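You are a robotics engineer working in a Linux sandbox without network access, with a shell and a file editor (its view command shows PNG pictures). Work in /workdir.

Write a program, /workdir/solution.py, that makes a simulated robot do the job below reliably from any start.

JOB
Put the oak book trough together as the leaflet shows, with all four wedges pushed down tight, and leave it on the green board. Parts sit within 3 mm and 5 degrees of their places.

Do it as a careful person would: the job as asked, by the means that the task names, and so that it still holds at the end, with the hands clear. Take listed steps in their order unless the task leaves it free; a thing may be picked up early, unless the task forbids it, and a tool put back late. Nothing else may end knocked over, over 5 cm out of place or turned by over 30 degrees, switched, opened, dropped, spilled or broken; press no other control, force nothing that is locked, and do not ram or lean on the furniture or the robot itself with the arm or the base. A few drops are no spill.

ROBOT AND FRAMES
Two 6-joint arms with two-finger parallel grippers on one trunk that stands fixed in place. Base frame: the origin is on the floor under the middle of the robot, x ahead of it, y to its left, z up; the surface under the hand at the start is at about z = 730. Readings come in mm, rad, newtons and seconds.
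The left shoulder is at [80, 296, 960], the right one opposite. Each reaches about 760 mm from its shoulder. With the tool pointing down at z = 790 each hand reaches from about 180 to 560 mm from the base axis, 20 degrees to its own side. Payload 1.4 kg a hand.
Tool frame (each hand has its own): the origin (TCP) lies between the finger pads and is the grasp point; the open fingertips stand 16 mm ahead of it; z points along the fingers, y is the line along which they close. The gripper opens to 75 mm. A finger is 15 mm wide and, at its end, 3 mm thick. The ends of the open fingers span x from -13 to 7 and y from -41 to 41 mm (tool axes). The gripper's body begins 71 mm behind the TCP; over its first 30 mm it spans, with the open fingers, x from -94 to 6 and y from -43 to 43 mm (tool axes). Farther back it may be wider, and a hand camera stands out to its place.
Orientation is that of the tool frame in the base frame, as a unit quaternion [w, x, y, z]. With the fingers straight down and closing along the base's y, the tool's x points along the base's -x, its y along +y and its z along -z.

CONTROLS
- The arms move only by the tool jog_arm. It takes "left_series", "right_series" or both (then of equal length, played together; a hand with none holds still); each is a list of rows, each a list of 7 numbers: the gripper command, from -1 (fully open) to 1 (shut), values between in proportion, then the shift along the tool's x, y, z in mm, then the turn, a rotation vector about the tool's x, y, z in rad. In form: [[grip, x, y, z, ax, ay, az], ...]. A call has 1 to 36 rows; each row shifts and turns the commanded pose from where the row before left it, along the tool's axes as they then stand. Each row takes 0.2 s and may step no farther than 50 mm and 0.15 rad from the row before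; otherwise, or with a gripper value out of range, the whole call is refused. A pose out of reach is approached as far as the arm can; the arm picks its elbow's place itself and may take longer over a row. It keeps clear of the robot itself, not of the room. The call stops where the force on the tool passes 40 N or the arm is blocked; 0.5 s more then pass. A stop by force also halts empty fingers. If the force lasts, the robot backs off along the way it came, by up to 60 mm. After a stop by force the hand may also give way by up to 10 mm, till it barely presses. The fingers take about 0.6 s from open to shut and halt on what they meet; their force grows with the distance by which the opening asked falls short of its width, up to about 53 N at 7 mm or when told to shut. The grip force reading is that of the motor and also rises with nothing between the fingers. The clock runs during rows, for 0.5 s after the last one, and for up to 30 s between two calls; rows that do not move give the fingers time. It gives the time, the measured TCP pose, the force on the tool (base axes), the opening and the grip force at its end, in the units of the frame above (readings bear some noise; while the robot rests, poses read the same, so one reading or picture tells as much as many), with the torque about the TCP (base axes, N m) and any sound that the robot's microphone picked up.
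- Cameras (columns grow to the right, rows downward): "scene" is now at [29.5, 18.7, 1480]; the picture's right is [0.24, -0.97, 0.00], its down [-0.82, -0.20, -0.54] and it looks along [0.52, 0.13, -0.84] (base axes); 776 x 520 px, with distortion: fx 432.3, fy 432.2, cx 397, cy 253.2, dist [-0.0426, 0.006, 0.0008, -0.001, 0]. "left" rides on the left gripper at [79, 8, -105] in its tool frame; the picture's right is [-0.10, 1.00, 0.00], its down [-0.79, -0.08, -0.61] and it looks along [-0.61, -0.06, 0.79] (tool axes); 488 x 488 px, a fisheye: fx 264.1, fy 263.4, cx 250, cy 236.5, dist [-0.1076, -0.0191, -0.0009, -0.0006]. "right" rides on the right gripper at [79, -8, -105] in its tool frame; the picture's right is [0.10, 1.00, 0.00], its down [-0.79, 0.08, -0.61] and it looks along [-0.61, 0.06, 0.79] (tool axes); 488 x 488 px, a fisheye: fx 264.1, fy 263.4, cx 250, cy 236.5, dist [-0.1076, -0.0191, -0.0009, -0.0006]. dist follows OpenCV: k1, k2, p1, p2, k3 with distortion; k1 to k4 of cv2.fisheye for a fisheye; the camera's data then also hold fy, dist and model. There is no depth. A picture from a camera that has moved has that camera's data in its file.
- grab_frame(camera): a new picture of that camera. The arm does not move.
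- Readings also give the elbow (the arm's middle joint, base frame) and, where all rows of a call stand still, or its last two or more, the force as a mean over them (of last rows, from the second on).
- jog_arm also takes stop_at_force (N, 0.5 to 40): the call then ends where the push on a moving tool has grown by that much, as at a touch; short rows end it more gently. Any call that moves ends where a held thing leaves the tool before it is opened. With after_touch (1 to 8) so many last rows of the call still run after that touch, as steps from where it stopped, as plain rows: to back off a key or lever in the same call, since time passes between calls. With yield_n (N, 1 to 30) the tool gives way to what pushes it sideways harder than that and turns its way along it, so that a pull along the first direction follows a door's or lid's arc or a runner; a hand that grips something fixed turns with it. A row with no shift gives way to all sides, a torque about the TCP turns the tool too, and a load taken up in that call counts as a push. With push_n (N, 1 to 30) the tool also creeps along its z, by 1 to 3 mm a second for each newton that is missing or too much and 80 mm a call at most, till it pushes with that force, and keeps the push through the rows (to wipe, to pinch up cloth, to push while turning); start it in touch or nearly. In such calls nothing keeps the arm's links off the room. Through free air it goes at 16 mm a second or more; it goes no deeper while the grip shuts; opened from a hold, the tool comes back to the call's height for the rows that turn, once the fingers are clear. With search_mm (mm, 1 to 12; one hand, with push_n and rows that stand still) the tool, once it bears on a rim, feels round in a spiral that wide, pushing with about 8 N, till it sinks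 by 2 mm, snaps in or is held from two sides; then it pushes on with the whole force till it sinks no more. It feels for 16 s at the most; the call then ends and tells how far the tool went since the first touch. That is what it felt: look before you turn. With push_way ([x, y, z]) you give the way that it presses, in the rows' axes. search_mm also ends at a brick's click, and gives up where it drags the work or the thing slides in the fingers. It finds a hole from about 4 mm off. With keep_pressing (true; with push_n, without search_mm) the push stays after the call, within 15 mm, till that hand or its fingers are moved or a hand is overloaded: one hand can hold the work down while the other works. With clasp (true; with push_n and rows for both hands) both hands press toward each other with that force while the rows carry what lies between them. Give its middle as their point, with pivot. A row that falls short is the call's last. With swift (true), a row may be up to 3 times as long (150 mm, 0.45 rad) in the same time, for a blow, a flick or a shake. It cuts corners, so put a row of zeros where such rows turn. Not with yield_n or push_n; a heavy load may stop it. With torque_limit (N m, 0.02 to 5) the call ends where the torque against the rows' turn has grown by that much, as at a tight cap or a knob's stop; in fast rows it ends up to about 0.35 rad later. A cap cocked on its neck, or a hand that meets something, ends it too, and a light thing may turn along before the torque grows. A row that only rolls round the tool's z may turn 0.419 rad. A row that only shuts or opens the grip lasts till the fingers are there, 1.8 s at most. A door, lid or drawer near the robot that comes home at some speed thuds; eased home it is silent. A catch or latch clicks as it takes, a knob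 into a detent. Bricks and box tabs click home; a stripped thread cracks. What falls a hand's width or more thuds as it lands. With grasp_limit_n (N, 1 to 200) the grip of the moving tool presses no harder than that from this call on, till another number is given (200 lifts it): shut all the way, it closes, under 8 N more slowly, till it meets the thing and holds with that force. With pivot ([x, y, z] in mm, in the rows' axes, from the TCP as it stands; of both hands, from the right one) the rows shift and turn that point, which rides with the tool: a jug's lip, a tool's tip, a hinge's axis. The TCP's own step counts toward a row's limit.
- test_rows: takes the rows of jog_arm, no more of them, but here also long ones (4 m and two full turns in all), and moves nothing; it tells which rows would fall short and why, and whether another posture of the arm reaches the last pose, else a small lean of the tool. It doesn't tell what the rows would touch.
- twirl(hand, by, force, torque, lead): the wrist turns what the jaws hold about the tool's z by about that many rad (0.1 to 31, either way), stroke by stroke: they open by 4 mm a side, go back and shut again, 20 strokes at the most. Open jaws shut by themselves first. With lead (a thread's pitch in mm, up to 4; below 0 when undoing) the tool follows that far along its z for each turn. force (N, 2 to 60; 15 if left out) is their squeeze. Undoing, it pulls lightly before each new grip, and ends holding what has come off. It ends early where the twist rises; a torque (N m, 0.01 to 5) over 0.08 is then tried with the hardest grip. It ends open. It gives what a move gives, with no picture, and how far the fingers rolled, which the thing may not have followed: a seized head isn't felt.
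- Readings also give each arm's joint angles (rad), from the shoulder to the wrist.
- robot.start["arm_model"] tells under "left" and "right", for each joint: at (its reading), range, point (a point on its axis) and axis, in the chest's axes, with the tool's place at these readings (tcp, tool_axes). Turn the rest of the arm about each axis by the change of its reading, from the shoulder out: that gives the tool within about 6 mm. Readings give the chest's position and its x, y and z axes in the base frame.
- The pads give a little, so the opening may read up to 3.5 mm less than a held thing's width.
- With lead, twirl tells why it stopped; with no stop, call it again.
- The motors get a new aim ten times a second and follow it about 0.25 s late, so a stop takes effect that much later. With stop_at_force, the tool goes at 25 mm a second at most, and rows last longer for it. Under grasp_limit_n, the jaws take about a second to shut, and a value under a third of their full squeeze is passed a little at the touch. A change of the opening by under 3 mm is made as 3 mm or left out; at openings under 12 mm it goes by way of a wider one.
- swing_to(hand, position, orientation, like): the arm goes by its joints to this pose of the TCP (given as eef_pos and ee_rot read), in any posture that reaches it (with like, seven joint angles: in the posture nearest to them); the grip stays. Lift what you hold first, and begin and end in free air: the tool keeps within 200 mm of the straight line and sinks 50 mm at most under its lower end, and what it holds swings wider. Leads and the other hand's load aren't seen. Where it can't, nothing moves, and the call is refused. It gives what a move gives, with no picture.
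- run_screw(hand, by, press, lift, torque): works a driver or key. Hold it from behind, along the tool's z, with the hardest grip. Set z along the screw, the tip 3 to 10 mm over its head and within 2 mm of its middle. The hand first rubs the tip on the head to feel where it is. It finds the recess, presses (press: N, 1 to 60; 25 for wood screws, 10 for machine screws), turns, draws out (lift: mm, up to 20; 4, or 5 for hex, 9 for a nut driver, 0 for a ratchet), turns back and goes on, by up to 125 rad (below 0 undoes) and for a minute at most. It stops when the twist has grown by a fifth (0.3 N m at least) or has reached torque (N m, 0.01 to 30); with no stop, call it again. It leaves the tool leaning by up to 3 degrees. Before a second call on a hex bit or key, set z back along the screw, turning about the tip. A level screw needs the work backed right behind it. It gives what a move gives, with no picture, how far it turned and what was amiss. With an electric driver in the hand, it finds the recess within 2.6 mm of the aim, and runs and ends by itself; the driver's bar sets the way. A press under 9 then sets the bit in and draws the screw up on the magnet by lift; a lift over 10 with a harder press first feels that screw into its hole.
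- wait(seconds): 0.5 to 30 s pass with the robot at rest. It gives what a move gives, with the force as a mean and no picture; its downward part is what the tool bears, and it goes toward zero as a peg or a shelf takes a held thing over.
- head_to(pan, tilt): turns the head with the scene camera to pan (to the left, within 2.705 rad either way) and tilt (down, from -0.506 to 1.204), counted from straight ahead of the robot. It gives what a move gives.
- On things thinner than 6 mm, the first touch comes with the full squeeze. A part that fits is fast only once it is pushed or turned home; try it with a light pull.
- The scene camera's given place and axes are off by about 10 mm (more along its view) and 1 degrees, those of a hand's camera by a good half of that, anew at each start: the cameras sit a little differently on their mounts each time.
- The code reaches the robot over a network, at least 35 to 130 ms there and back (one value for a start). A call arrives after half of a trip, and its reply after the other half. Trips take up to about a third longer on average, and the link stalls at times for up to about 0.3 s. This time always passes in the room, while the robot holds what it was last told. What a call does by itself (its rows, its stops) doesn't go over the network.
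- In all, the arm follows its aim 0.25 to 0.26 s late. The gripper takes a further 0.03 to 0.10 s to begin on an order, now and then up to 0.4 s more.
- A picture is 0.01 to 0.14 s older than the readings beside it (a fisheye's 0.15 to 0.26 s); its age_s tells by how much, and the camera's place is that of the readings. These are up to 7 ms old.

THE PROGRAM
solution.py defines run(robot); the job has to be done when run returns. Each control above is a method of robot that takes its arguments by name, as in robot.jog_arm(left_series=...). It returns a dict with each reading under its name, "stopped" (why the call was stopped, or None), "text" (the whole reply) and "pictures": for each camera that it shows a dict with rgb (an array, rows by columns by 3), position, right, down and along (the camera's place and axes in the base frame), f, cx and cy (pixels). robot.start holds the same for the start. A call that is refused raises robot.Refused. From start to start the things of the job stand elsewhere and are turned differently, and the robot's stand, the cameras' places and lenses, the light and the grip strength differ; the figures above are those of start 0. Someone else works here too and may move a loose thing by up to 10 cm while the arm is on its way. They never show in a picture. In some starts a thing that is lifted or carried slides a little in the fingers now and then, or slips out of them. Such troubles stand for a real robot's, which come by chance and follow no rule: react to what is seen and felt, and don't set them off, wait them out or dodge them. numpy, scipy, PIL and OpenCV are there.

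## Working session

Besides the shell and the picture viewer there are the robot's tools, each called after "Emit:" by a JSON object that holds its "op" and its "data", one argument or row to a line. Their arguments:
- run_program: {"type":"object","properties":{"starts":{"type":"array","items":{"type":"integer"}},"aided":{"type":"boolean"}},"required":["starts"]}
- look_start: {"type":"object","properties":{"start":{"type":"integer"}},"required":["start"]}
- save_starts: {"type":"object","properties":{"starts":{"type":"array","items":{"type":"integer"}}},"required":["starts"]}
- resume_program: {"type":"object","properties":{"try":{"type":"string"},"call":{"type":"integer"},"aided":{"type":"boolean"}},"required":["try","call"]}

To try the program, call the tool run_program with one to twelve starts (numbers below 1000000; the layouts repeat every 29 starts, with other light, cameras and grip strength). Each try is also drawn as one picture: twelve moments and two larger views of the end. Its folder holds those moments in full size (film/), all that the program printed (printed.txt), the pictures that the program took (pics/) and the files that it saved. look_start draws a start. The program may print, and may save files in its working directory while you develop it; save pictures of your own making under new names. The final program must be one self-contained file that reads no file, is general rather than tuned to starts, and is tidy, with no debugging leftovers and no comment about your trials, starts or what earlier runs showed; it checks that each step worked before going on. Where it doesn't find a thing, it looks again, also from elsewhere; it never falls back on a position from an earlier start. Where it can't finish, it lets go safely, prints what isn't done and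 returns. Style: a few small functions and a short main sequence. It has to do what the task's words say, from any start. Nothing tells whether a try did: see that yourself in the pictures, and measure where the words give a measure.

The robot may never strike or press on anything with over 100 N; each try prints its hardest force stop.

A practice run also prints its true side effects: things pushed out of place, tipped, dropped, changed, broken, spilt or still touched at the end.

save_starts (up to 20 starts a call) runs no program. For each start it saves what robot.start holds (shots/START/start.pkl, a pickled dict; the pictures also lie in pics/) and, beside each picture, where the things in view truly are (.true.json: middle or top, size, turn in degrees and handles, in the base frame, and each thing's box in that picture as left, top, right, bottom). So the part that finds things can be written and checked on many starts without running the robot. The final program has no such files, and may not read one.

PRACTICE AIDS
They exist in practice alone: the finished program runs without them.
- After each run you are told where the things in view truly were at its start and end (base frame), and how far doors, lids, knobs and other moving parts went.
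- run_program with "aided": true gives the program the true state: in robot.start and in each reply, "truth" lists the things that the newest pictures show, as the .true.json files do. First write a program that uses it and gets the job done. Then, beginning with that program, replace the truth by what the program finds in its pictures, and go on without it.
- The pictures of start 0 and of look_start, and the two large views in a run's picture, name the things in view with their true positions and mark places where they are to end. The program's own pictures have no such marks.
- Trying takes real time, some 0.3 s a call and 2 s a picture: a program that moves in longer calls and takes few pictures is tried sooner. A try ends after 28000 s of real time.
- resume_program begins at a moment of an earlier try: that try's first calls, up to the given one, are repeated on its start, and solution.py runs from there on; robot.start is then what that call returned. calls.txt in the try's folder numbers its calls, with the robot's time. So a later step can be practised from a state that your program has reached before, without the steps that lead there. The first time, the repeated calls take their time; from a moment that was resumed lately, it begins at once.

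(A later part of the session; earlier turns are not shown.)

```bash
cd /workdir; cat src/f_find.py src/g_move.py
```

```text
# ---------------------------------------------------------------- finding things with no first guess

LIES = {
    "shelf": [shift(z=9), shift(z=29) @ spin(Y, 90)],
    "rail": [shift(z=22), shift(z=9) @ spin(Y, 90)],
    "end": [np.eye(4), pose((0, 65, 9), X * np.pi / 2), pose((0, -65, 9), -X * np.pi / 2)],
    "block": [np.eye(4)],
    "wedge": [pose((-32, 0, 3.8), Y * np.pi / 2), *(shift(0, 32 * s, 4.8) @ spin(X, 86.8 * s) for s in (1, -1))],
}


def flat(T):
    """The pose on the board under pose T, with the same heading."""
    return shift(*T[:2, 3], BOARD_Z) @ spin(Z, heading(T))


def plane_map(view, colour, centre, blockers):
    """How well each spot on the board's plane, 2 mm apart, shows a material; what is known to hide it counts as not."""
    corner = np.array([centre[0] - 400, centre[1] - 700, BOARD_Z])
    spots = corner + 2.0 * np.stack([*np.mgrid[:400, :700], np.zeros((400, 700))], -1)
    pixels, inside = view.project(spots)
    like = (likeness(view.sample(pixels), colour) * inside).astype(np.float32)
    eye = view.camera.at
    for thing in blockers:
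        for corners in thing.shape.pieces:
            points = apply(thing.T, corners)
            if points[:, 2].max() < eye[2] - 10:
                shadow = eye + (points - eye) * ((eye[2] - BOARD_Z) / (eye[2] - points[:, 2:]))
                cv2.fillConvexPoly(like, cv2.convexHull(((shadow - corner)[:, 1::-1] / 2).round().astype(np.int32)), 0)
    return cv2.GaussianBlur(like, (0, 0), 0.8), corner


def guesses(view, part, lie, like, corner, region):
    """The likeliest poses of a part that lies in the given way, by its outline in a plane map."""
    shape, eye = part.shape, view.camera.at
    some, middle = slice(None, None, max(1, len(shape.points) // 110)), apply(lie, shape.corners.mean(0))

    def at(points, values=like):
        shadow = eye[:2] + (points[..., :2] - eye[:2]) * ((eye[2] - BOARD_Z) / (eye[2] - points[..., 2:]))
        cells = ((shadow - corner[:2]) / 2 + 0.5).astype(int)
        return values[cells[..., 0].clip(0, like.shape[0] - 1), cells[..., 1].clip(0, like.shape[1] - 1)]
    places = region + [0, 0, middle[2]]
    places = places[(at(places) > 0.5) & (at(places, cv2.blur(like, (61, 61))) < 0.85)]
    results, widest = [], 180 if part.name in ("end", "wedge") else 90
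    for yaw in np.arange(-widest, widest, 600 / np.ptp(shape.corners, axis=0).max()):
        T = spin(Z, yaw) @ pose(-middle) @ lie
        likely = places[at(places[:, None] + 0.8 * apply(T, shape.corners[::2])).mean(1) > 0.6]
        points, a, b = apply(T, shape.points[some]), shape.side_a[some] @ T[:3, :3].T, shape.side_b[some] @ T[:3, :3].T
        outline = ((eye - likely) @ a.T > 0) != ((eye - likely) @ b.T > 0)
        edge = likely[:, None] + points
        score = ((at(edge - 2.5 * (a + b)) - at(edge + 3.5 * (a + b))) * outline).sum(1) / outline.sum(1)
        results += [(score[k], pose(likely[k]) @ T) for k in np.argsort(-score)[:20]]
    best = []
    for _, T in sorted(results, key=lambda r: -r[0])[:200]:
        if len(best) < 4 and all(np.abs(apply(T, shape.corners) - apply(B, shape.corners)).max() > 15 for B in best):
            best.append(T)
    return best


def search(bench, view, part):
    """Looks for a part where it was, in the wedges' seats, and all over the board and round it. Gives whether it was found."""
    known = [p for p in bench.parts if p.found > 0.6 and p not in part.family()] + bench.blockers()
    before = part.T

    def nearby():
        places = [host.T @ seat @ shift(z=up) for host, seat in bench.seats(part) for up in (0, 15)] if part in bench.wedges else []
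        return [before] + [T for T in places if all(norm(w.at - T[:3, 3]) > 19 for w in bench.wedges if w in known)]

    def anywhere():
        like, corner = plane_map(view, part.shape.colour, bench.board.at, known)
        x, y = (260, 480) if part in bench.wedges else (168, 400)
        region = box(np.arange(-x, x + 1, 4), np.arange(-y, y + 1, 4), [0])
        beyond = (np.abs(region[:, :2]) - (165, 380)).max(1)
        if part in bench.wedges:  # the shadow of the board's edge looks like a wedge
            region = region[(beyond < -6) | (beyond > 22)]
        for lie in [inv(flat(before)) @ before] * (part in bench.bars and bool(part.children)) + LIES[part.name]:
            yield from guesses(view, part, lie, like, corner, apply(bench.board.T, region))
    part.rest()
    for seeds, least in ((nearby, 0.65 if part in bench.wedges else 0.9), (lambda: itertools.chain([before], anywhere()), 0.7)):
        part.found = best_fit([view], [part], part, seeds(), 3, known + part.family()[1:], [(6, 4, 3, 2, 2)], enough=0.9)
        if part.found > least:
            return True
    part.place(before)
    part.found = 0
    return False


def rejoin(bench):
    """Works out from where the parts are which of them are joined."""
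    bench.joints = {}
    for part in bench.parts:
        for host, seat in bench.seats(part):
            _, low, high = PLAY["slot" if part in bench.wedges else "loose"]
            off = misfit(part, host.T @ seat, PIVOTS[part.name])
            if np.abs(off - off.clip(low, high)).max() < 5:
                bench.joints[part] = host, seat
    bench.tight = [w for w in bench.tight if bench.host(w) in bench.bars]
    bench.relink()


def find_board(bench, view):
    like, corner = plane_map(view, "green", (480, 0), [])
    results = []
    for yaw in range(-30, 31, 2):
        stencil = np.zeros((360, 480), np.float32)
        for grow, value in ((25, -1), (0, 1)):
            corners = apply(spin(Z, yaw), box((-165 - grow, 165 + grow), (-380 - grow, 380 + grow), [0]))
            cv2.fillConvexPoly(stencil, cv2.convexHull((corners[:, 1::-1] / 2 + (240, 180)).astype(np.int32)), value)
        score = cv2.filter2D(like, -1, stencil, borderType=cv2.BORDER_CONSTANT) / (stencil > 0).sum()
        cell = np.unravel_index(score.argmax(), score.shape)
        results.append((score.max(), pose(corner + 2 * np.r_[cell, 0]) @ spin(Z, yaw)))
    score, T = max(results, key=lambda r: r[0])
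    bench.board.place(T)
    bench.board.rest()
    freedom = {bench.board: bench.board.freedom(20), bench.head: bench.head.freedom(20)}
    return score > 0.4 and fit([view], [bench.board], freedom, bench.blockers(), (16,) + FINE) > 0.5


def locate_hand(bench, hand):
    """Finds how the camera sits on the gripper from the fingers in its picture, then the hand's true pose from the board and the parts."""
    view = bench.view(hand.camera)
    seeds = [hand.T @ pose(off) @ inv(hand.T) @ hand.camera.T for off in (0 * X, 7 * X, -7 * X, 7 * Z, -7 * Z, 6 * Y, -6 * Y)]
    if best_fit([view], list(hand.fingers.values()), hand.camera, seeds, 1, [hand.palm], enough=0.92) < 0.6:
        return False
    seeds = [moved(hand.T, np.r_[0, 0, 0, 0.07 * axis]) for axis in (0 * Y, Y, -Y, X, -X, Z, -Z)]
    if best_fit([view], [bench.board] + bench.parts, hand, seeds, 2.5, bench.blockers()) < 0.6:
        return False
    hand.learn(True)
    return True


# ---------------------------------------------------------------- moving about

# Room that is left to the leaflet behind the board and to other things beside it, in the board's axes.
SURROUNDS = Shape([box((190, 600), (-900, 900), (0, 280)), box((100, 600), (-900, -515), (0, 220))], pitch=50)
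# The robot's trunk and shoulders, which it will not take its hands near.
TRUNK = Shape([box((-200, 172), (-412, 412), (600, 868))] + [box((-20, 140), (y - 70, y + 70), (600, 985)) for y in (300, -300)], pitch=50)
DETOURS = sorted(box((0, -50, -120), (0, 45, 110), (0, 30, 70, 120, 190)), key=norm)


def clearance(bench, hand, T, opening=None, skip=(), alone=False):
    """The smallest gap (mm) between anything else and the hand with what it carries, at tool pose T."""
    centres, radii = hand.balls(T, hand.opening if opening is None else opening)
    as_read = links(hand.side, joints_for(hand.side, inv(hand.base) @ T)[0] - hand.offsets)[-1]
    gaps = [(TRUNK.distance(apply(as_read @ inv(T), centres)) - radii).min() - 3]
    parts = [p for p in bench.parts if p not in skip]
    gaps.append((centres[:, 2] - np.where(radii > 0, radii, -12)).min() - BOARD_Z)
    carried = [p for p in parts if p in hand.family()]
    for part in carried:
        points = apply(T @ inv(hand.T) @ part.T, part.shape.points[::7])
        centres, radii = np.vstack([centres, points]), np.r_[radii, 0.025 * norm(points - T[:3, 3], axis=1)]
        gaps.append(points[:, 2].min() + 12 - BOARD_Z)
    gaps.append((SURROUNDS.distance(apply(inv(bench.board.T), centres)) - radii).min())
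    gaps += [(p.shape.distance(apply(inv(p.T), centres)) - radii).min() for p in parts if p not in carried]
    if not alone:
        theirs, their_radii = hand.other.balls(hand.other.T, hand.other.opening)
        gaps.append((cdist(centres, theirs) - radii[:, None] - their_radii).min() - 5)
    return min(gaps)


def ease(bench, hand, poses, opening=None, skip=()):
    """Ratings of the hand's reach and room at these poses: 1 or more is ample, below 0 it cannot be there."""
    yield from (hand.joints(T)[1] / 0.25 for T in poses)
    yield from (clearance(bench, hand, T, opening, skip, True) / 10 for T in poses)


def choose(options, ratings):
    """The first of the options whose ratings are all ample, else the one whose worst is best; and that rating."""
    best = None, -np.inf
    for option in options:
        worst = 1
        for rating in ratings(option):
            worst = min(worst, rating)
            if worst < best[1] + 0.05:
                break
        else:
            best = option, worst
            if worst > 0.95:
                break
    return best


def detours(hand, T):
    """Joint angles at pose T and round it: nearer to the robot, out to the hand's own side and higher up."""
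    around = [hand.joints(pose(offset * (1, hand.sign, 1)) @ T)[0] for offset in DETOURS]
    return around[:1] + [q.clip(LOW + (0.1, 0.1, 0.62, 0.1, 0.1, 0.1), HIGH - 0.1) for q in around[1:]]


def leg(hand, start, end):
    """Joint angles from one posture to another, a row's step apart."""
    change = gap(hand.pose_at(start), hand.pose_at(end))
    count = int(max(norm(change[:3]) / 25, norm(change[3:]) / 0.11, np.abs(end - start).max() / 0.1) + 0.99)
    return list(np.linspace(start, end, count + 1)[1:])


def travel(bench, hand, goal):
    """Takes the hand to a pose by the shortest way that is free."""
    if hand.joints(goal)[1] < 0:
        raise Trouble(f"the {hand.name} cannot reach its place")
    ends = [(P[:3, 3], clearance(bench, hand, P)) for P in (hand.T, goal)]
    least = min(5, *(room for _, room in ends)) - 3
    stops = detours(hand, hand.T) + detours(hand, goal)
    places, last = np.array([hand.pose_at(q)[:3, 3] for q in stops]), len(DETOURS)

    def rate(i, j):
        path = [stops[i]] + leg(hand, stops[i], stops[j])
        halves = [q for a, b in zip(path, path[1:]) for q in ((a + b) / 2, b)]
        for P in map(hand.pose_at, halves[2::5] + halves):
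            wanted = min(20, *(room + 0.3 * norm(P[:3, 3] - at) - 2 for at, room in ends))
            yield (clearance(bench, hand, P) - least) / (wanted - least)
    worst = functools.cache(lambda i, j: min(rate(i, j), default=1))
    routes = sorted(([0, i, last + j, last] for i in range(last) for j in range(last)), key=lambda r: norm(np.diff(places[r], axis=0), axis=1).sum())
    route, rating = choose(routes, lambda r: itertools.chain([worst(*r[:2]), worst(*r[2:])], rate(*r[1:3])))
    if rating < 0:
        raise Trouble(f"the {hand.name} has no free way")
    hand.follow([q for i, j in zip(route, route[1:]) for q in leg(hand, stops[i], stops[j])] or [hand.q])


def make_way(bench, hand, goal):
    """Moves the hand aside where the other hand, with its load, would come too near it at that goal."""
    other, now = hand.other, hand.other.T

    def ratings(q):
        for T in (goal, now):
            other.place(T)
            room = clearance(bench, hand, hand.pose_at(q))
            other.place(now)
            yield room / 20
    if min(ratings(hand.q)) < 1:
        travel(bench, hand, hand.pose_at(choose(detours(hand, hand.T), ratings)[0]))


def park(bench, hand):
    travel(bench, hand, shift(290, 440 * hand.sign, 1000) @ tool(-45 * hand.sign, 25))


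def viewpoints(bench):
    """Pictures of the board: from the head, then from each empty hand held over it."""
    yield bench.view(bench.head.camera)
    for y, hand in itertools.product((200, 0), bench.hands):
        if not hand.load:
            places = [bench.board.T @ shift(x, hand.sign * (y - nearer), 190) @ tool(0, -10) for nearer in (0, 70, -70, -140, 140) for x in (0, -60, -120)]
            place, rating = choose(places, lambda T: ease(bench, hand, [T]))
            if rating > 0.3:
                travel(bench, hand, place)
                bench.look(hand)
                yield bench.views[0]
                park(bench, hand)


def find_again(bench, lost):
    """Finds the lost parts, and any others that are not where they were thought to be."""
    for view in viewpoints(bench):
        bench.relink()
        loose = sorted((p for p in bench.parts if p.lineage()[-1] in bench.parts), key=lambda p: len(p.lineage()))
        fit([view], loose, {p: p.freedom(2) for p in loose}, bench.blockers() + [p for p in bench.parts if p not in loose], FINE[2:])
        doubted = [p for p in loose if p in lost or (p.found < 0.75 and p.in_view > 25 and not view.fisheye)]
        for part in doubted:
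            part.found = 0
        lost = [p for p in doubted if not search(bench, view, p)]
        if not lost:
            return rejoin(bench)
    raise Trouble(f"the {lost[0].name} was not found", lost[0])


def survey(bench):
    """Finds the board, the parts and the hands."""
    for hand in bench.hands:
        hand.glide(shift(z=1000 - hand.at[2]) @ hand.T, 25)
        bench.board.place(shift(450, 50, BOARD_Z))
        park(bench, hand)
    for pan, tilt in ((None, None), (0, 1.0), (0.4, 1.0), (-0.4, 1.0)):
        if tilt:
            bench.robot.head_to(pan=pan, tilt=tilt)
            bench.head.place(camera_pose(bench.robot.grab_frame(camera="scene")["pictures"]["scene"]))
        view = bench.view(bench.head.camera)
        if find_board(bench, view):
            break
    else:
        raise Trouble("the green board was not found")
    lost = [p for p in (*bench.bars, *bench.ends, bench.block) if not search(bench, view, p)]
    things = [bench.board] + bench.parts
    fit([view], things, {t: t.freedom(2) for t in things} | {bench.head: bench.head.freedom(20)}, bench.blockers(), FINE[2:])
    for hand in bench.hands:
        for yaw in (45, 25, 60):
            if locate_hand(bench, hand):
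                break
            travel(bench, hand, shift(310, 380 * hand.sign, 980) @ tool(-yaw * hand.sign, 10))
        else:
            raise Trouble(f"the {hand.name}'s camera does not make out the board")
    if lost:
        find_again(bench, lost)
    bench.ends.sort(key=lambda end: -end.at[1])
```

```bash
cd /workdir; cat src/h_grip.py src/i_join.py
```

```text
# ---------------------------------------------------------------- taking, carrying and letting go

# Each part's width between fingers that close along its x, y or z, and the room left on either side as they come and go.
WIDTHS = {"shelf": (58, 0, 18), "rail": (18, 0, 44), "end": (0, 18, 0), "block": (0, 44, 0), "wedge": (7.6, 12.3, 0)}
ROOM = {"shelf": 8.5, "rail": 11, "end": 14, "block": 12, "wedge": 7}


def width_at(part, grasp):
    return WIDTHS[part.name][np.abs(grasp[:3, 1]).argmax()]


def opening_for(part, grasp):
    return width_at(part, grasp) + 2 * ROOM[part.name]


def grasps(hand, part):
    """Tool poses, in the part's axes, in which the hand can hold it as it lies."""
    up = part.T[2, :3]
    if part.name == "end":
        return [shift(-18, 0, 98) @ tool(0, pitch) for pitch in (35, 20, 50)] * bool(up[2] > 0.7)
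    if part.name == "block":
        return [shift(-55, 0, 24) @ tool(0, pitch) for pitch in (30, 15, 45)]
    if part.name == "wedge":
        across = np.cross(up, Z) / norm(np.cross(up, Z))
        lying = pose((0, 0, 22), np.column_stack([np.cross(across, up), across, up]))
        return [lying @ shift(z=12.5) @ tool(yaw, pitch) for pitch in (0, 20, -20) for yaw in (0, 180)]
    places = {"left": (0, -25), "right": (-25, -50)}[hand.side]
    return [spin(Y, 0 if up[2] > 0.7 else -90) @ shift(0, y, 9) @ tool(-90 * hand.sign, pitch) for y in places for pitch in (28, 40, 15)]


def best_grasp(bench, hand, part, T):
    """The easiest grasp on the part, were it at pose T, and its rating."""
    def ratings(grasp):
        return ease(bench, hand, [T @ grasp @ shift(z=-back) for back in (0, 30, 65)], opening_for(part, grasp), part.family())
    return choose(grasps(hand, part), ratings)


def off_by(hand, T):
    miss = gap(hand.T, T)
    return norm(np.r_[miss[:3], 50 * miss[3:]])


def gauge(bench, wedge):
    """Finds in the last picture how deep a wedge sits in its slot. Mainly its two ends show that, so each depth is tried."""
    bar, seat = bench.joints[wedge]
    others = [p for p in bench.parts if p is not wedge] + bench.blockers()

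    def hits_less_misses(T):
        wedge.place(T)
        fit(bench.views, [wedge], {wedge: wedge.freedom()}, others, FINE[-2:])
        return (2 * wedge.found - 1) * wedge.in_view
    hits_less_misses(max((bar.T @ slot_of(bar.name, np.sign(seat[1, 3]), depth) for depth in np.arange(TIGHT + 1, 8, -1.5)), key=hits_less_misses))


def come_near(bench, hand, part, grasp):
    """Brings the open hand in front of its grasp on a part, and makes sure of the part from there.

    From afar a hand arrives a good way off, most of all the first time, so it first stops where it has room for that."""
    front, room = grasp @ shift(z=-65), 40 if hand.hold is None else 14
    first, _ = choose(detours(hand, part.T @ front), lambda q: [clearance(bench, hand, hand.pose_at(q)) / room])
    for k in range(4):
        travel(bench, hand, part.T @ front if k else hand.pose_at(first))
        hand.set_opening(opening_for(part, grasp))
        bench.look(hand)
        if part in bench.wedges and bench.host(part) in bench.bars:
            gauge(bench, part)
        elif part.found < 0.75 and not part.parent:
            search(bench, bench.views[0], part)
        if part.found > 0.5 and off_by(hand, part.T @ front) < 22:
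            return
    raise Trouble(f"the {part.name} is not where it was", part)


def take(bench, hand, part, grasp):
    """Closes the hand on a part; `grasp` is the tool's pose in the part's axes."""
    come_near(bench, hand, part, grasp)
    within = 1 if part.name == "wedge" else 1.6
    for back in (25, 0, 0, 0):
        goal, seen_at = part.T @ grasp @ shift(z=-back), part.at
        if off_by(hand, goal) < 1.5 * within:
            break
        if off_by(hand, goal) > 12:
            hand.glide(goal @ shift(z=-3))
        hand.settle(goal, 3 if back else within)
        bench.look(hand)
        if norm(part.at - seen_at) > 12 or (part.found < 0.5 and (back or part not in bench.wedges)):
            raise Trouble(f"the {part.name} has moved", part)
    hand.set_opening(0)
    hand.width = width_at(part, grasp)
    if abs(hand.opening + 1 - hand.width) > 3:
        raise Trouble(f"the {hand.name} missed the {part.name}", part)
    hand.load, hand.hold, hand.standing, hand.firm, part.handled = part, apply(inv(hand.T), part.at), True, False, True
    bench.relink()


def carry_to(hand, T):
    """The tool pose that brings the hand's load to pose T."""
    return T @ inv(hand.load.T) @ hand.T


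def check_hold(hand):
    part = hand.load
    if hand.opening < hand.width - 4.5 or share_found(part.family())[0] < 0.4:
        raise Trouble(f"the {hand.name} has lost the {part.name}", part)
    if part.name == "end" and norm(apply(hand.T, hand.hold) - part.at) > 18:
        raise Trouble(f"the {part.name} has slid in the {hand.name}", part)


def lift(bench, hand, mm):
    hand.standing = False
    hand.glide(shift(z=mm) @ hand.T, 8)
    bench.look(hand)
    check_hold(hand)


def release(bench, hand):
    """Opens the hand and draws it back."""
    part, hand.load = hand.load, None
    hand.follow([hand.q])
    hand.set_opening(hand.width + 2 * ROOM[part.name])
    bench.relink()
    hand.glide(hand.T @ shift(z=-45))
    bench.look(hand)


def corners_of(bench, part, T):
    """The corners of a part and of what hangs on it, were it at pose T."""
    return np.vstack([apply(T @ inv(part.T) @ p.T, p.shape.corners) for p in part.family() if p in bench.parts])


def resting(bench, part, T):
    """Pose T, tipped about its x axis till a bar that sticks out of it touches the board too."""
    if bench.shelf not in part.family()[1:] or bench.ends[1] in part.family():
        return T
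    edge = T @ shift(y=-END_HALF)
    _, y, z = apply(inv(edge), corners_of(bench, part, T)).T
    return edge @ pose(turn=X * np.min(z[y < -100] / -y[y < -100])) @ inv(edge) @ T


def on_board(bench, points):
    return (np.abs(apply(inv(bench.board.T), points)[:, :2]) < (162, 375)).all()


def spots(bench, part, yaws):
    """Places on the board for a part: where it is, then the others from the nearest on."""
    places = [bench.board.T @ shift(x, y) @ spin(Z, yaw) for x in range(-90, 91, 15) for y in range(-340, 261, 20) for yaw in yaws]
    places.sort(key=lambda T: norm(T[:2, 3] - part.at[:2]) + 3 * abs(heading(inv(flat(part.T)) @ T)))
    return [T for T in [flat(part.T)] + places if on_board(bench, corners_of(bench, part, T))]


def stand(bench, hand, T):
    """Sets the load on the board at pose T and keeps hold of it."""
    if not hand.standing or norm(hand.load.at - T[:3, 3]) > 5:
        if hand.standing:
            lift(bench, hand, 8)
        travel(bench, hand, shift(z=7) @ carry_to(hand, T))
        bench.look(hand)
        check_hold(hand)
        hand.glide(shift(z=1) @ carry_to(hand, T), 3)
        hand.standing = True
    hand.glide(carry_to(hand, T), 3)
    bench.look(hand)


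def put_down(bench, hand, T):
    stand(bench, hand, T)
    if bench.shelf in hand.load.family()[1:]:
        stand(bench, hand, resting(bench, hand.load, flat(hand.load.T)))
    release(bench, hand)


def fetch(bench, hand, part):
    """Takes a part; the other hand first brings it nearer where this one cannot reach it."""
    if hand.load is part:
        return
    if hand.load:
        set_aside(bench, hand)
    helper, lie = hand.other, inv(flat(part.T)) @ part.T
    alone = part not in bench.joints and part is not bench.host(bench.shelf)
    if alone and best_grasp(bench, hand, part, part.T)[1] < 0.4 < best_grasp(bench, helper, part, part.T)[1]:
        if helper.load:
            set_aside(bench, helper)
        take(bench, helper, part, best_grasp(bench, helper, part, part.T)[0])

        def ratings(T):
            yield from ease(bench, helper, [carry_to(helper, T)], helper.opening + 17)
            yield 1.3 * best_grasp(bench, hand, part, T)[1]
        yaws = range(0, 360, 45) if part in bench.wedges else (0, -12, -24)
        put_down(bench, helper, choose([T @ lie for T in spots(bench, part, yaws)], ratings)[0])
        park(bench, helper)
    grasp, rating = best_grasp(bench, hand, part, part.T)
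    if rating < -0.3:
        raise Trouble(f"the {hand.name} cannot get at the {part.name}")
    take(bench, hand, part, grasp)


def set_aside(bench, hand):
    """Puts the hand's load down on the nearest free place."""
    part = hand.load
    if not hand.standing:
        lie = min(LIES[part.name], key=lambda L: (L @ inv(part.T) @ hand.T)[2, 2])
        places = [resting(bench, part, T @ lie) for T in spots(bench, part, range(0, 360, 45) if part in bench.wedges else (0, -20, 20))]
        stand(bench, hand, choose(places, lambda T: ease(bench, hand, [carry_to(hand, T), carry_to(hand, T) @ shift(z=-45)], hand.opening + 20))[0])
    if bench.shelf in part.family()[1:]:
        stand(bench, hand, resting(bench, part, flat(part.T)))
    release(bench, hand)


# ---------------------------------------------------------------- tenons into mortises

# How far off a nose may be as it is led in, and at first (mm, degrees).
TENON_AIM, WEDGE_AIM, ROUGH_AIM = np.array([(0.9, 1.1, 0.9, 1.8, 1.2, 1.8), (0.6, 1.2, 0.8, 2.2, 1.8, 1.8), (3, 3, 3, 1.3, 1.3, 1.3)])
# Where a nose is aimed in one attempt after the other: across the board's length and square to that (mm).
ASIDES = (0, 0), (0, 0), (1.4, 0), (-1.4, 0), (0, 1.6), (0, -1.6)


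def feed(bench, hands, target, nose, aside, slide=None):
    """Tries to lead the nose of the first hand's load into its hole while the second holds against it; gives whether it is in.

    `target(depth)` is the load's pose that many mm in. A miss along `slide` has to be taken out by force."""
    hand, part = hands[0], hands[0].load
    axis, within, eyes = (-Z, WEDGE_AIM, hands) if part in bench.wedges else (Y, TENON_AIM, (*hands, bench.head))
    off, strain, waiting = pose(aside[0] * X + aside[1] * np.cross(X, axis)), 0, within + np.r_[2 * np.abs(axis), 0, 0, 0]

    def aim(depth, within, tries):
        hand.settle(carry_to(hand, target(depth) @ off), within, apply(part.T, nose), part.T[:3, :3], tries)

    def miss_at(depth, off):
        bench.look(*eyes)
        check_hold(hand)
        miss = misfit(part, target(depth) @ off, nose)
        if norm(miss[:3]) > 45:
            raise Trouble(f"the hole for the {part.name} is not where it was")
        return miss
    for k in range(6):
        miss = miss_at(-3, off)
        if (np.abs(miss) < waiting).all():
            break
        if norm(miss[:3]) > 12:
            hand.glide(carry_to(hand, target(-8)), 4)
        if slide is None:
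            aim(-3, ROUGH_AIM, 3)
        elif k:
            strain -= 0.25 * np.clip(miss[:3] @ slide, -3, 3)
            brace(hands, apply(part.T, nose), strain * part.T[:3, :3] @ slide)
            glide({h: h.T for h in hands}, 12)
        aim(-3, 0.8 * waiting, 6)
    lead = hand.lead.copy()  # what is learnt in contact does not hold in free air
    aim(3.5, within, 5)
    hand.lead = lead
    for newtons in (2, 3.5, 5):
        push(hands, apply(part.T, nose), newtons * part.T[:3, :3] @ axis, 2.2 if part in bench.wedges else 1.5)
        miss = miss_at(0, np.eye(4))[:3]
        depth, beside = miss @ axis, np.abs(miss - axis * (miss @ axis))
        if not 0 < depth < 3.5 or (beside > 2.5 * within[:3]).any():
            break
    let_up(hands)
    if depth > 3.5 and norm(beside) < 9:
        return True
    aim(-6, ROUGH_AIM, 3)
    return False


def tipped(T, degrees):
    """An end at pose T, tipped about the outer edge of its feet."""
    return T @ shift(y=END_HALF) @ spin(X, degrees) @ shift(y=-END_HALF)


def bring_together(bench, part):
    """With the part in the right hand and the left end in the left, takes both to where they can be joined and wedged."""
    (left, right), end = bench.hands, bench.ends[0]
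    work = [p for p in bench.parts if p in end.family()]

    def held(T):
        return tipped(T, -3.5) if part.name == "end" else resting(bench, end, T)

    def approach(T):
        way = [(0, 0), (0, 18 + ENTRY), (0, 40 + ENTRY)] + [(50, 40 + ENTRY), (100, 40 + ENTRY)] * (part.name == "rail")
        return [carry_to(right, held(T) @ seat_of(part.name) @ shift(-x, -y)) for x, y in way]

    def ratings(T):
        yield 1 if on_board(bench, apply(T @ seat_of(part.name), part.shape.corners)) else -1
        if part.name == "end":
            for hand, kind in itertools.product(bench.hands, MORTISE):
                yield from ease(bench, hand, wedge_poses(T @ seat_of(kind), kind, hand.sign)[hand is left:], 22, work + [part])
        else:
            yield from (max(r, 0.6) for r in ease(bench, left, wedge_poses(T @ spin(X, 6) @ seat_of(part.name), part.name, 1), 22, work + [part]))
        yield from ease(bench, right, approach(T), skip=work)
        yield from ease(bench, left, [carry_to(left, held(T))], skip=[part])
    site, rating = choose(spots(bench, end, (0, -10, 10, -20)), ratings)
    if rating < 0:
        raise Trouble(f"there is no room to put the {part.name} on")
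    make_way(bench, right, carry_to(left, held(site)))
    stand(bench, left, held(site))
    travel(bench, right, approach(flat(end.T))[1])


def start_bar(bench, bar):
    """Starts the shelf's or the rail's tenon in the left end."""
    def target(depth):
        return bench.ends[0].T @ seat_of(bar.name) @ shift(y=depth - ENTRY)
    if not any(feed(bench, bench.hands[::-1], target, (0, TIP, 0), aside) for aside in ASIDES):
        bench.right.glide(carry_to(bench.right, target(-25)), 5)
        raise Trouble(f"the {bar.name} does not enter")


def level(bench):
    """The left hand tips the left end till the bars' free tips stand a little higher than in the finished trough."""
    left, end = bench.left, bench.ends[0]
    for _ in range(5):
        bench.look(*bench.hands, bench.head)
        low = min(apply(bar.T, (0, -TIP, 0))[2] - BOARD_Z - MORTISE[bar.name][1] for bar in bench.bars)
        if 3 < low < 16:
            return
        tilt = np.degrees(end.T[2, 1] + (low - 9) / 283)
        left.settle(carry_to(left, tipped(flat(end.T), tilt)), (2.5, 2.5, 2.5, 0.5, 0.5, 0.5), end.at, tries=4)


def start_end(bench, end):
    """Starts the right end on both tenons: held aslant, it takes up the one that hangs lower first."""
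    host, asides = bench.ends[0], {bar: iter(ASIDES) for bar in bench.bars}

    def slanted(depth):
        lead = -10 if len(out) == 2 else np.clip(8 - depth, 0, 13)
        mouth = pose(apply(bar.T, (0, depth - TIP, 0)), host.T[:3, :3])
        return mouth @ pose(turn=np.cross(way, Y) * lead / (way @ way)) @ shift(-x, -END_HALF, -z)
    level(bench)
    for _ in range(10):
        out = [bar for bar in bench.bars if sunk(bar, end, -1) < 3]
        if not out:
            return
        bar = min(out, key=lambda b: misfit(b, host.T @ seat_of(b.name), (0, -TIP, 0))[2])
        (x, z), way = MORTISE[bar.name], seat_of(bench.bars[bar is bench.shelf].name)[:3, 3] - seat_of(bar.name)[:3, 3]
        feed(bench, bench.hands[::-1], slanted, (x, END_HALF, z), next(asides[bar], (0, 0)), None if len(out) == 2 else way / norm(way))
    bench.right.glide(carry_to(bench.right, end.T @ shift(y=-35)), 5)
    raise Trouble("the right end does not take up both tenons")


def shortfall(bench, part):
    """How far a bar or the right end is from its shoulders."""
    if part in bench.bars:
        return ENTRY - sunk(part, bench.ends[0], 1)
    return ENTRY - min(sunk(bar, part, -1) for bar in bench.bars)


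def press_home(bench, part):
    """Both hands slide the part up to its shoulders, pressing against each other as hard as it takes."""
    (left, right), end = bench.hands, bench.ends[0]
    site, tilt = flat(end.T), np.degrees(end.T[2, 1])
    x, z = MORTISE.get(part.name, (12, 72))
    newtons, short, right.standing = 1.5, shortfall(bench, part), False
    for _ in range(14):
        wanted = max(short - 12, -3)
        T = tipped(site, tilt * max(wanted, 0) / ENTRY) if part.name == "end" else resting(bench, end, site)
        brace((right, left), apply(end.T, (x, -END_HALF, z)), newtons * T[:3, 1])
        glide({left: carry_to(left, T), right: carry_to(right, T @ seat_of(part.name) @ shift(y=-wanted))}, 4)
        bench.look(left, right)
        check_hold(right)
        before, short = short, shortfall(bench, part)
        if short < 0.8 or (short < 3 and before - short < 0.4 and newtons > 4.5):
            break
        newtons = np.clip(newtons + np.clip((short - wanted) / 4, -1, 2), 1, 12)
    right.standing = part.name == "end"
    let_up(bench.hands)
    bench.look(left, right)


def join(bench, part):
    """Puts the shelf, the rail or the right end onto what the left hand holds by the left end."""
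    (left, right), end = bench.hands, bench.ends[0]
    fetch(bench, right, part)
    if part not in bench.joints and right.standing:
        lift(bench, right, 8 if part.name == "end" else 25)
    fetch(bench, left, end)
    if part not in bench.joints:
        bring_together(bench, part)
        (start_bar if part in bench.bars else start_end)(bench, part)
        bench.joints[part] = bench.seats(part)[0]
    press_home(bench, part)
    release(bench, right)
    if part.name == "end":
        bench.tight.clear()
        release(bench, left)
```

```bash
cd /workdir; cat src/j_wedge.py src/z_main.py; cat dev/hooks.py dev/res.py dev/build.py; cat /tmp/ed1.py /tmp/cap.py
```

```text
# ---------------------------------------------------------------- wedges

LOW_GRASP = shift(0, -7, 42.5) @ tool(-90, -45)
HEAD_GRASP = {side: shift(0, 11 * side, 66) @ tool(-90 * side, 45) for side in (1, -1)}


def wedge_poses(T, kind, side):
    """The tool poses that it takes to wedge a bar that lies at pose T."""
    tight = T @ slot_of(kind, side) @ HEAD_GRASP[side]
    return [T @ slot_of(kind, side, -30) @ shift(y=25 * side) @ HEAD_GRASP[side], tight, tight @ shift(z=-65)]


def move_block(bench, T):
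    fetch(bench, bench.right, bench.block)
    put_down(bench, bench.right, T)


def draw_wedge(bench):
    """The right hand draws the nearest wedge from the block; it first turns the block its way where it has to."""
    right, block = bench.right, bench.block
    wedges = sorted((w for w in bench.wedges if bench.host(w) is block), key=lambda w: w.at[0])
    holds = [LOW_GRASP if side > 0 else HEAD_GRASP[side] for side in (1, -1) for bar in bench.bars if not bench.wedge_in(bar, side)]

    def ratings(T):
        for wedge, grasp in zip(wedges, holds):
            P = T @ inv(block.T) @ wedge.T @ grasp
            yield from ease(bench, right, [P, P @ shift(z=-65), shift(z=40) @ P], 22, block.family())
    if min(ratings(block.T)) < 0.5:
        fetch(bench, right, block)
        if bench.block_home is None:
            bench.block_home = flat(block.T)
        place, _ = choose(spots(bench, block, (-8, -16, -24, -35, 0)),
                          lambda T: itertools.chain(ratings(T), ease(bench, right, [carry_to(right, T) @ shift(z=-back) for back in (0, 33)], 68)))
        move_block(bench, place)
    take(bench, right, wedges[0], holds[0])
    del bench.joints[wedges[0]]
    lift(bench, right, 40)


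def lay_by(bench, bar):
    """The left hand lays the work down where it can get at the bar's left slot."""
    left, end = bench.left, bench.ends[0]

    def ratings(T):
        return ease(bench, left, wedge_poses(T @ inv(end.T) @ bar.T, bar.name, 1), 22, end.lineage()[-1].family())
    if left.load is end or min(ratings(end.T)) < 0.2:
        fetch(bench, left, end)
        place, _ = choose(spots(bench, end, (0, 10, 20)), lambda T: itertools.chain(
            (1.5 * r for r in ratings(resting(bench, end, T))), ease(bench, left, [carry_to(left, resting(bench, end, T))])))
        put_down(bench, left, place)


def hand_over(bench, giver, taker):
    """The taker gets the wedge by its head, from whichever side the giver leaves free."""
    wedge, grasp = giver.load, HEAD_GRASP[taker.sign]
    holds = [spin(Z, turn) @ inv(wedge.T) @ giver.T for turn in (0, 180)]
    places = [(bench.board.T @ shift(x, y, z) @ spin(Z, yaw), hold) for yaw in (0, 20, -20, 50, -50, 90, -90) for z in (70, 110, 160)
              for hold in holds if hold[:3, 2] @ grasp[:3, 2] < 0.4
              for x in (-40, 0, -80, 40, -130) for y in (-100, -60, -140, -20, -180, 20, 60, -220)]

    def ratings(option):
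        T, hold = option
        yield from ease(bench, giver, [T @ hold, T @ hold @ shift(z=-45)])
        yield from ease(bench, taker, [T @ grasp, T @ grasp @ shift(z=-65)], 22, [wedge])
    (place, hold), _ = choose(places, ratings)
    wedge.place(giver.T @ inv(hold))
    make_way(bench, taker, place @ hold)
    travel(bench, giver, place @ hold)
    bench.look(giver)
    check_hold(giver)
    take(bench, taker, wedge, grasp)
    taker.standing = False
    release(bench, giver)


def supply_wedge(bench, hand, bar):
    """Gets a wedge into the hand, held by its head: one that is already loose, else one from the block."""
    giver = hand.other
    if hand.load in bench.wedges and off_by(hand, hand.load.T @ HEAD_GRASP[hand.sign]) > 15:
        set_aside(bench, hand)
    loose = [w for w in bench.wedges if w not in bench.joints]
    if not loose:
        draw_wedge(bench)
    elif not any(h.load in loose for h in bench.hands):
        fetch(bench, giver, loose[0])
        lift(bench, giver, 40)
    if hand.load not in bench.wedges:
        if hand is bench.left:
            lay_by(bench, bar)
        hand_over(bench, giver, hand)


def in_slot(bench, bar, side, depth):
    """The pose of a wedge that is so far down the bar's slot on that side."""
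    return bar.T @ slot_of(bar.name, side, depth, ENTRY - sunk(bar, bench.ends[side < 0], side))


def start_wedge(bench, hand, bar):
    """Starts the wedge that the hand holds into the bar's slot on its side."""
    side, target = hand.sign, functools.partial(in_slot, bench, bar, hand.sign)
    make_way(bench, hand.other, carry_to(hand, target(-20)))
    travel(bench, hand, carry_to(hand, target(-30) @ shift(y=25 * side)))
    hand.firm = False
    bench.look(hand)
    check_hold(hand)
    hand.firm = True  # against the dark slot the wedge shows badly, so this last free view of it has to do
    hand.glide(carry_to(hand, target(-10) @ shift(y=4 * side)), 6)
    if not any(feed(bench, [hand], target, (0, 0, 0), np.multiply(aside, (0.8, side))) for aside in ASIDES):
        hand.glide(carry_to(hand, target(-25)), 5)
        raise Trouble("the wedge does not enter")
    bench.joints[hand.load] = bar, slot_of(bar.name, side)


def drive(bench, hand, bar):
    """Leads the held wedge down the outer side of its slot, then pushes it tight, a little toward the trough so as not to tip that."""
    wedge, side, hand.firm = hand.load, hand.sign, True
    for k, newtons in enumerate((9, 14, 18, 14, 18)):
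        axes = flat(bar.T)[:3, :3]
        if bench.height(wedge) > 8:
            if k:
                hand.glide(shift(z=4) @ hand.T)
            brace([hand], wedge.at, axes @ (0, 0.8 * side, -1.5))
            depths = np.arange(TIGHT, TIGHT - bench.height(wedge), -3)[::-1]
            hand.follow([hand.joints(carry_to(hand, in_slot(bench, bar, side, depth)))[0] for depth in depths])
            let_up([hand])
        push([hand], apply(wedge.T, (0, 0, 58)), newtons * axes @ (0, -0.14 * side, -1))
        bench.look(hand)
        check_hold(hand)
        if k and bench.height(wedge) < 1:
            break
    if bench.height(wedge) > 3:
        raise Trouble("the wedge does not go down")


def fasten(bench, hand, bar):
    """Wedges the bar tight on the hand's side."""
    wedge = bench.wedge_in(bar, hand.sign)
    if wedge:
        if hand.load:
            set_aside(bench, hand)
        take(bench, hand, wedge, HEAD_GRASP[hand.sign])
    else:
        supply_wedge(bench, hand, bar)
        start_wedge(bench, hand, bar)
    drive(bench, hand, bar)
    bench.tight.append(hand.load)
    release(bench, hand)


# ---------------------------------------------------------------- the job


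def open_steps(bench):
    """What is still to do, in the leaflet's order: words, function and arguments."""
    (left, right), (shelf, rail), right_end = bench.hands, bench.bars, bench.ends[1]
    order = [(shelf, None), (shelf, left), (rail, None), (rail, left), (right_end, None), (shelf, right), (rail, right)]
    if right_end in bench.joints:  # the left wedges work loose while the bars hang on them, so they get a second push
        order.sort(key=lambda step: step[1] is left)
    for part, hand in order:
        wedged = bench.wedge_in(part, 1) if part in bench.bars else any(bench.wedge_in(bar, -1) for bar in bench.bars)
        if hand and bench.wedge_in(part, hand.sign) not in bench.tight:
            yield f"wedging the {part.name} on the {hand.side}", fasten, hand, part
        elif not hand and (part not in bench.joints or (shortfall(bench, part) > 4 and not wedged)):
            yield f"putting the {part.name} on", join, part
    home = bench.block_home
    if home is not None and (norm(bench.block.at - home[:3, 3]) > 25 or abs(heading(inv(home) @ bench.block.T)) > 18):
        yield "putting the wedge block back", move_block, home


def get_clear(bench, hand, keep):
    """Takes a hand away from the work. It keeps what it holds only if told to, and only in free air."""
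    let_up(bench.hands)
    if hand.load and hand.opening < hand.width - 4.5:
        hand.load = None
        bench.relink()
    if hand.load in bench.joints:
        release(bench, hand)
    elif hand.load and (hand.standing or not keep):
        set_aside(bench, hand)
    elif not hand.load and clearance(bench, hand, hand.T) < 25:
        hand.set_opening(hand.opening + 14)
        hand.glide(hand.T @ shift(z=-40))
    park(bench, hand)


def recover(bench, lost, afresh):
    """Clears the view and finds again what is not where it was thought to be."""
    for hand in sorted(bench.hands, key=lambda h: bool(h.load)):
        get_clear(bench, hand, not afresh and hand.load not in lost)
    find_again(bench, lost)


def assemble(bench):
    """Does the open steps one after the other, and takes stock after any trouble."""
    tries, lost, troubled = collections.Counter(), [], False
    while steps := list(open_steps(bench)):
        words, step, *arguments = steps[0]
        tries[words] += 1
        if tries[words] > 6:
            raise Trouble(f"{words} fails again and again")
        try:
            if troubled:
                recover(bench, lost, tries[words] > 3)
                lost, troubled = [], False
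                tries[words] -= 1
            else:
                step(bench, *arguments)
        except Trouble as trouble:
            print(f"While {words}: {trouble}")
            lost, troubled = lost + [trouble.part] * bool(trouble.part), True


def run(robot):
    bench = Bench(robot)
    try:
        survey(bench)
        assemble(bench)
    except (Trouble, robot.Refused) as trouble:
        print("Stopped:", trouble)
    for hand in (bench.right, bench.left):
        try:
            get_clear(bench, hand, keep=False)
        except (Trouble, robot.Refused):
            hand.set_opening(75)
    print("Not done: " + "; ".join(words) if (words := [s[0] for s in open_steps(bench)]) else "The trough is together and wedged.")


# ======== DEV HOOKS
import sys, pickle, time as _time, base64 as _b64
_count=[0]; CAP=[1150,4]
class _Cap(Exception): pass
_look=Bench.look; _view=Bench.view; _views=[]
def _v(self,camera):
    r=self.robot.grab_frame(camera=camera.name); v=View(r["pictures"][camera.name],camera); _views.append(v)
    tr=r.get('truth') or []
    for t in (tr['things'] if isinstance(tr,dict) else tr):
        k=t['name']; c=np.array(t.get('centre',t.get('top')),float); old=_TR.setdefault(k,[])
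        if not any(norm(c-o)<0.6 for o in old[-12:]):
            old.append(c); print(_count[0],_now(self),k,c,t.get('size'),t.get('yaw'),file=_TL,flush=True)
    if camera.name=='scene' and sys._getframe(1).f_code.co_name not in('look','<listcomp>'): pickle.dump((encode(self,([],{})),[('scene',{**v.lens,'rgb':cv2.imencode('.png',v.lens['rgb'])[1]})]),open('s%03d.pkl'%_count[0],'wb'))
    return v
_TR={}; _TL=open('truth.txt','w')
Bench.view=_v
_LOG=open('log.txt','w')
def log(*a): print(*a,file=_LOG,flush=True)
def _dump(self,tag=''):
    for v in _views:
        im=overlay(v,[self.board]+self.parts,self.blockers(),2)
        if v.fisheye: im=im[::-1,::-1]
        cv2.imwrite('v%03d_%s.jpg'%(_count[0],v.camera.name),im[:,:,::-1],[1,85])
    _views.clear(); _count[0]+=1
def _now(b): return max(h.reply['time_s'] for h in b.hands)
def _l(self,*hands,**k):
    if _now(self)>CAP[0]: log('CAP'); raise _Cap()
    b={h:h.T for h in (*self.hands,self.head)}; state=encode(self,(hands,k)); t=_time.process_time(); s=_look(self,*hands,**k)
    pickle.dump((state,[(v.camera.name,{**v.lens,'rgb':cv2.imencode('.png',v.lens['rgb'])[1]}) for v in _views]),open('k%03d.pkl'%_count[0],'wb'))
    log('  look',_count[0],'t=%.0f'%_now(self),'(%.1fs)'%(_time.process_time()-t),'%.2f'%s,*[h.name[0]+str((gap(b[h],h.T)*[1,1,1,57,57,57]).round(1)) for h in hands],' '.join('%s%.2f/%d'%(p.name[0],p.found,p.in_view) for p in self.parts if p.in_view>10))
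    _dump(self); return s
Bench.look=_l
def checkpoint(bench,name):
    bench.robot.wait(seconds=0.51)
    pickle.dump(encode(bench),open('cp_%s.pkl'%name,'wb'))
    log('checkpoint',name,'t=',_now(bench))
def restore(robot,blob):
    return decode(pickle.loads(_b64.b64decode(blob)),robot)[0]
_upd=Hand.update; _JL=open('joints.txt','w')
def _u(self,reply):
    _upd(self,reply); s=self.side
    print(s,reply['time_s'],*joints_for(s,self.aim)[0].round(5),*self.q.round(5),*reply[s+'_ft_force'],*reply[s+'_torque'],self.opening,reply[s+'_finger_force'],file=_JL,flush=True)
    if 'text' in reply and any(w in reply['text'] for w in ('sound','click','thud','heard')): log('  SOUND',reply['time_s'],[l for l in reply['text'].split('\n') if any(w in l for w in ('sound','click','thud','heard'))])
Hand.update=_u
def _wrap(name):
    f=globals()[name]
    def g(*a,**k):
        log(name,*[x.name if isinstance(x,Thing) else x for x in a if isinstance(x,(Thing,int,float,str))]); return f(*a,**k)
    globals()[name]=g
for _n in ('take','lift','release','put_down','join','hand_over','lay_by','set_wedge','recover','park','fasten','draw_wedge','drive','start_wedge','level','start_end','set_aside','find_again','search','supply_wedge','move_block','bring_together','press_home'):
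    if _n in globals(): _wrap(_n)
_feed=feed
def feed(b,hs,t,n,aside,slide=None):
    log('feed',hs[0].load.name,aside,n,'' if slide is None else 'second'); r=_feed(b,hs,t,n,aside,slide); log('  FED',hs[0].load.name,r); return r
_brace=brace
def brace(hs,p,f): log('    brace',f); _brace(hs,p,f)
_push=push
def push(hs,p,f,sway=0):
    h=hs[0]; a=apply(inv(h.T),p); b=apply(inv(hs[-1].T),p); _push(hs,p,f,sway); R=h.load.T[:3,:3].T
    log('    push %.1f'%norm(f),'moved',R@(apply(h.T,a)-p),R@(apply(hs[-1].T,b)-p) if len(hs)>1 else '')
_choose=choose
def choose(o,r):
    t=_time.process_time(); x=_choose(o,r)
    if sys._getframe(2).f_code.co_name=='ratings' or (sys._getframe(1).f_code.co_name=='travel' and x[1]>0.9): return x
    log('  choose',sys._getframe(1).f_code.co_name,show(x[0]) if isinstance(x[0],np.ndarray) and x[0].shape==(4,4) else '','%.2f (%.1fs)'%(x[1],_time.process_time()-t)); return x
_misfit=misfit
def misfit(*a):
    m=_misfit(*a)
    if sys._getframe(1).f_code.co_name=='miss_at': log('    misfit',sys._getframe(1).f_locals['depth'],m)
    return m
def _state(b):
    o=[]
    for bar in b.bars:
        if bar in b.joints:
            o.append('%s L%.1f %s'%(bar.name[0],ENTRY-sunk(bar,b.ends[0],1),misfit(bar,b.ends[0].T@seat_of(bar.name),(0,-TIP,0))[[0,2]].round(1)))
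            if b.ends[1] in b.joints or b.right.load is b.ends[1]: o.append('R%.1f'%(ENTRY-sunk(bar,b.ends[1],-1)))
    o+=['w%s%+d %.1f'%(bar.name[0],s,b.height(w)) for bar in b.bars for s in(1,-1) if (w:=b.wedge_in(bar,s))]
    return 'tilt %.1f '%np.degrees(b.ends[0].T[2,1])+' '.join(o)
_l0=Bench.look
def _l2(self,*e):
    s=_l0(self,*e)
    if self.shelf in self.joints and sys._getframe(1).f_code.co_name in('press_home','drive','release','level','start_wedge','come_near','miss_at'): log('      ',_state(self))
    return s
Bench.look=_l2
_gauge=gauge
def gauge(b,w):
    _gauge(b,w); log('    gauge %.1f'%b.height(w),'%.2f/%d'%(w.found,w.in_view))
_search=search
def search(b,v,p):
    r=_search(b,v,p); log('    found',r,'%.2f'%p.found,show(p.T)); return r
_print=print; _tr=[0]
def print(*a,**k):
    _print(*a,**k)
    if not k:
        log('PRINT',*a)
        if str(a[0]).startswith('While'):
            _tr[0]+=1
            if _tr[0]>CAP[1]: raise _Cap()
def _cp(name):
    f=globals()[name]
    def g(b,*a):
        f(b,*a); _cp.n+=1; checkpoint(b,str(_cp.n))
    globals()[name]=g
_cp.n=0; _cp('join'); _cp('fasten')
_run=run
def run(robot):
    try: _run(robot)
    except _Cap: _print('cap')
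_settle=Hand.settle
def _st(self,T,within,point=None,axes=np.eye(3),tries=8):
    t=self.reply['time_s']; tip=apply(inv(self.T),self.at if point is None else point); _settle(self,T,within,point,axes,tries)
    if sys._getframe(1).f_code.co_name=='aim':
        m=lever(apply(T,tip)-T[:3,3])@gap(T,self.T)
        log('    aim',sys._getframe(1).f_locals['depth'],'%.1f'%within[0],'%.0fs'%(self.reply['time_s']-t),np.r_[axes.T@m[:3],np.degrees(axes.T@m[3:])].round(1))
Hand.settle=_st
import sys,pickle,subprocess
# res.py RUN LOOKNO|cpname test.py : builds a solution that resumes; prints the call number
run,what,test=sys.argv[1:4]; import glob,re
d=glob.glob('/workdir/runs/%03d_*'%int(run))[0]
log=open(d+'/log.txt').read()
if what.isdigit():
    state=pickle.load(open(d+'/k%03d.pkl'%int(what),'rb'))[0]
else: state=pickle.load(open(d+'/cp_%s.pkl'%what,'rb'))
pickle.dump(state,open('/tmp/state.pkl','wb'))
t=max(o['reply']['time_s'] for n,o in state[0] if n=='Hand')
calls=[l.split() for l in open(d+'/calls.txt')]
c=[x for x in calls if abs(float(x[1])-t)<0.051 and x[3]!='grab_frame']
subprocess.run(['python3','/workdir/dev/build.py',test,'/tmp/state.pkl'])
print(d.split('/')[-1],'call',c)
import sys,glob,base64
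# build.py [test.py [checkpoint.pkl]] ; no args: the clean final program
src=''.join(open(f).read() for f in sorted(glob.glob('/workdir/src/[a-z]_*.py')))
if len(sys.argv)>1:
    src+='\n'+open('/workdir/dev/dbg.py').read()+open('/workdir/dev/hooks.py').read()
    if len(sys.argv)>2: src+='\nBLOB=%r\n'%base64.b64encode(open(sys.argv[2],'rb').read())
    src+=open(sys.argv[1]).read()
open('/workdir/solution.py','w').write(src); compile(src,'solution.py','exec')
import re
def sub(f, a, b, n=1):
    s=open('/workdir/src/'+f).read()
    assert s.count(a)>=1, (f, a)
    assert n==0 or s.count(a)==n, (f, a, s.count(a))
    open('/workdir/src/'+f,'w').write(s.replace(a,b))
def cut(f, start, end, new):
    s=open('/workdir/src/'+f).read()
    i=s.index(start); j=s.index(end,i) if end else len(s)
    open('/workdir/src/'+f,'w').write(s[:i]+new+s[j:])
CAP[:]=[1200,4]
```

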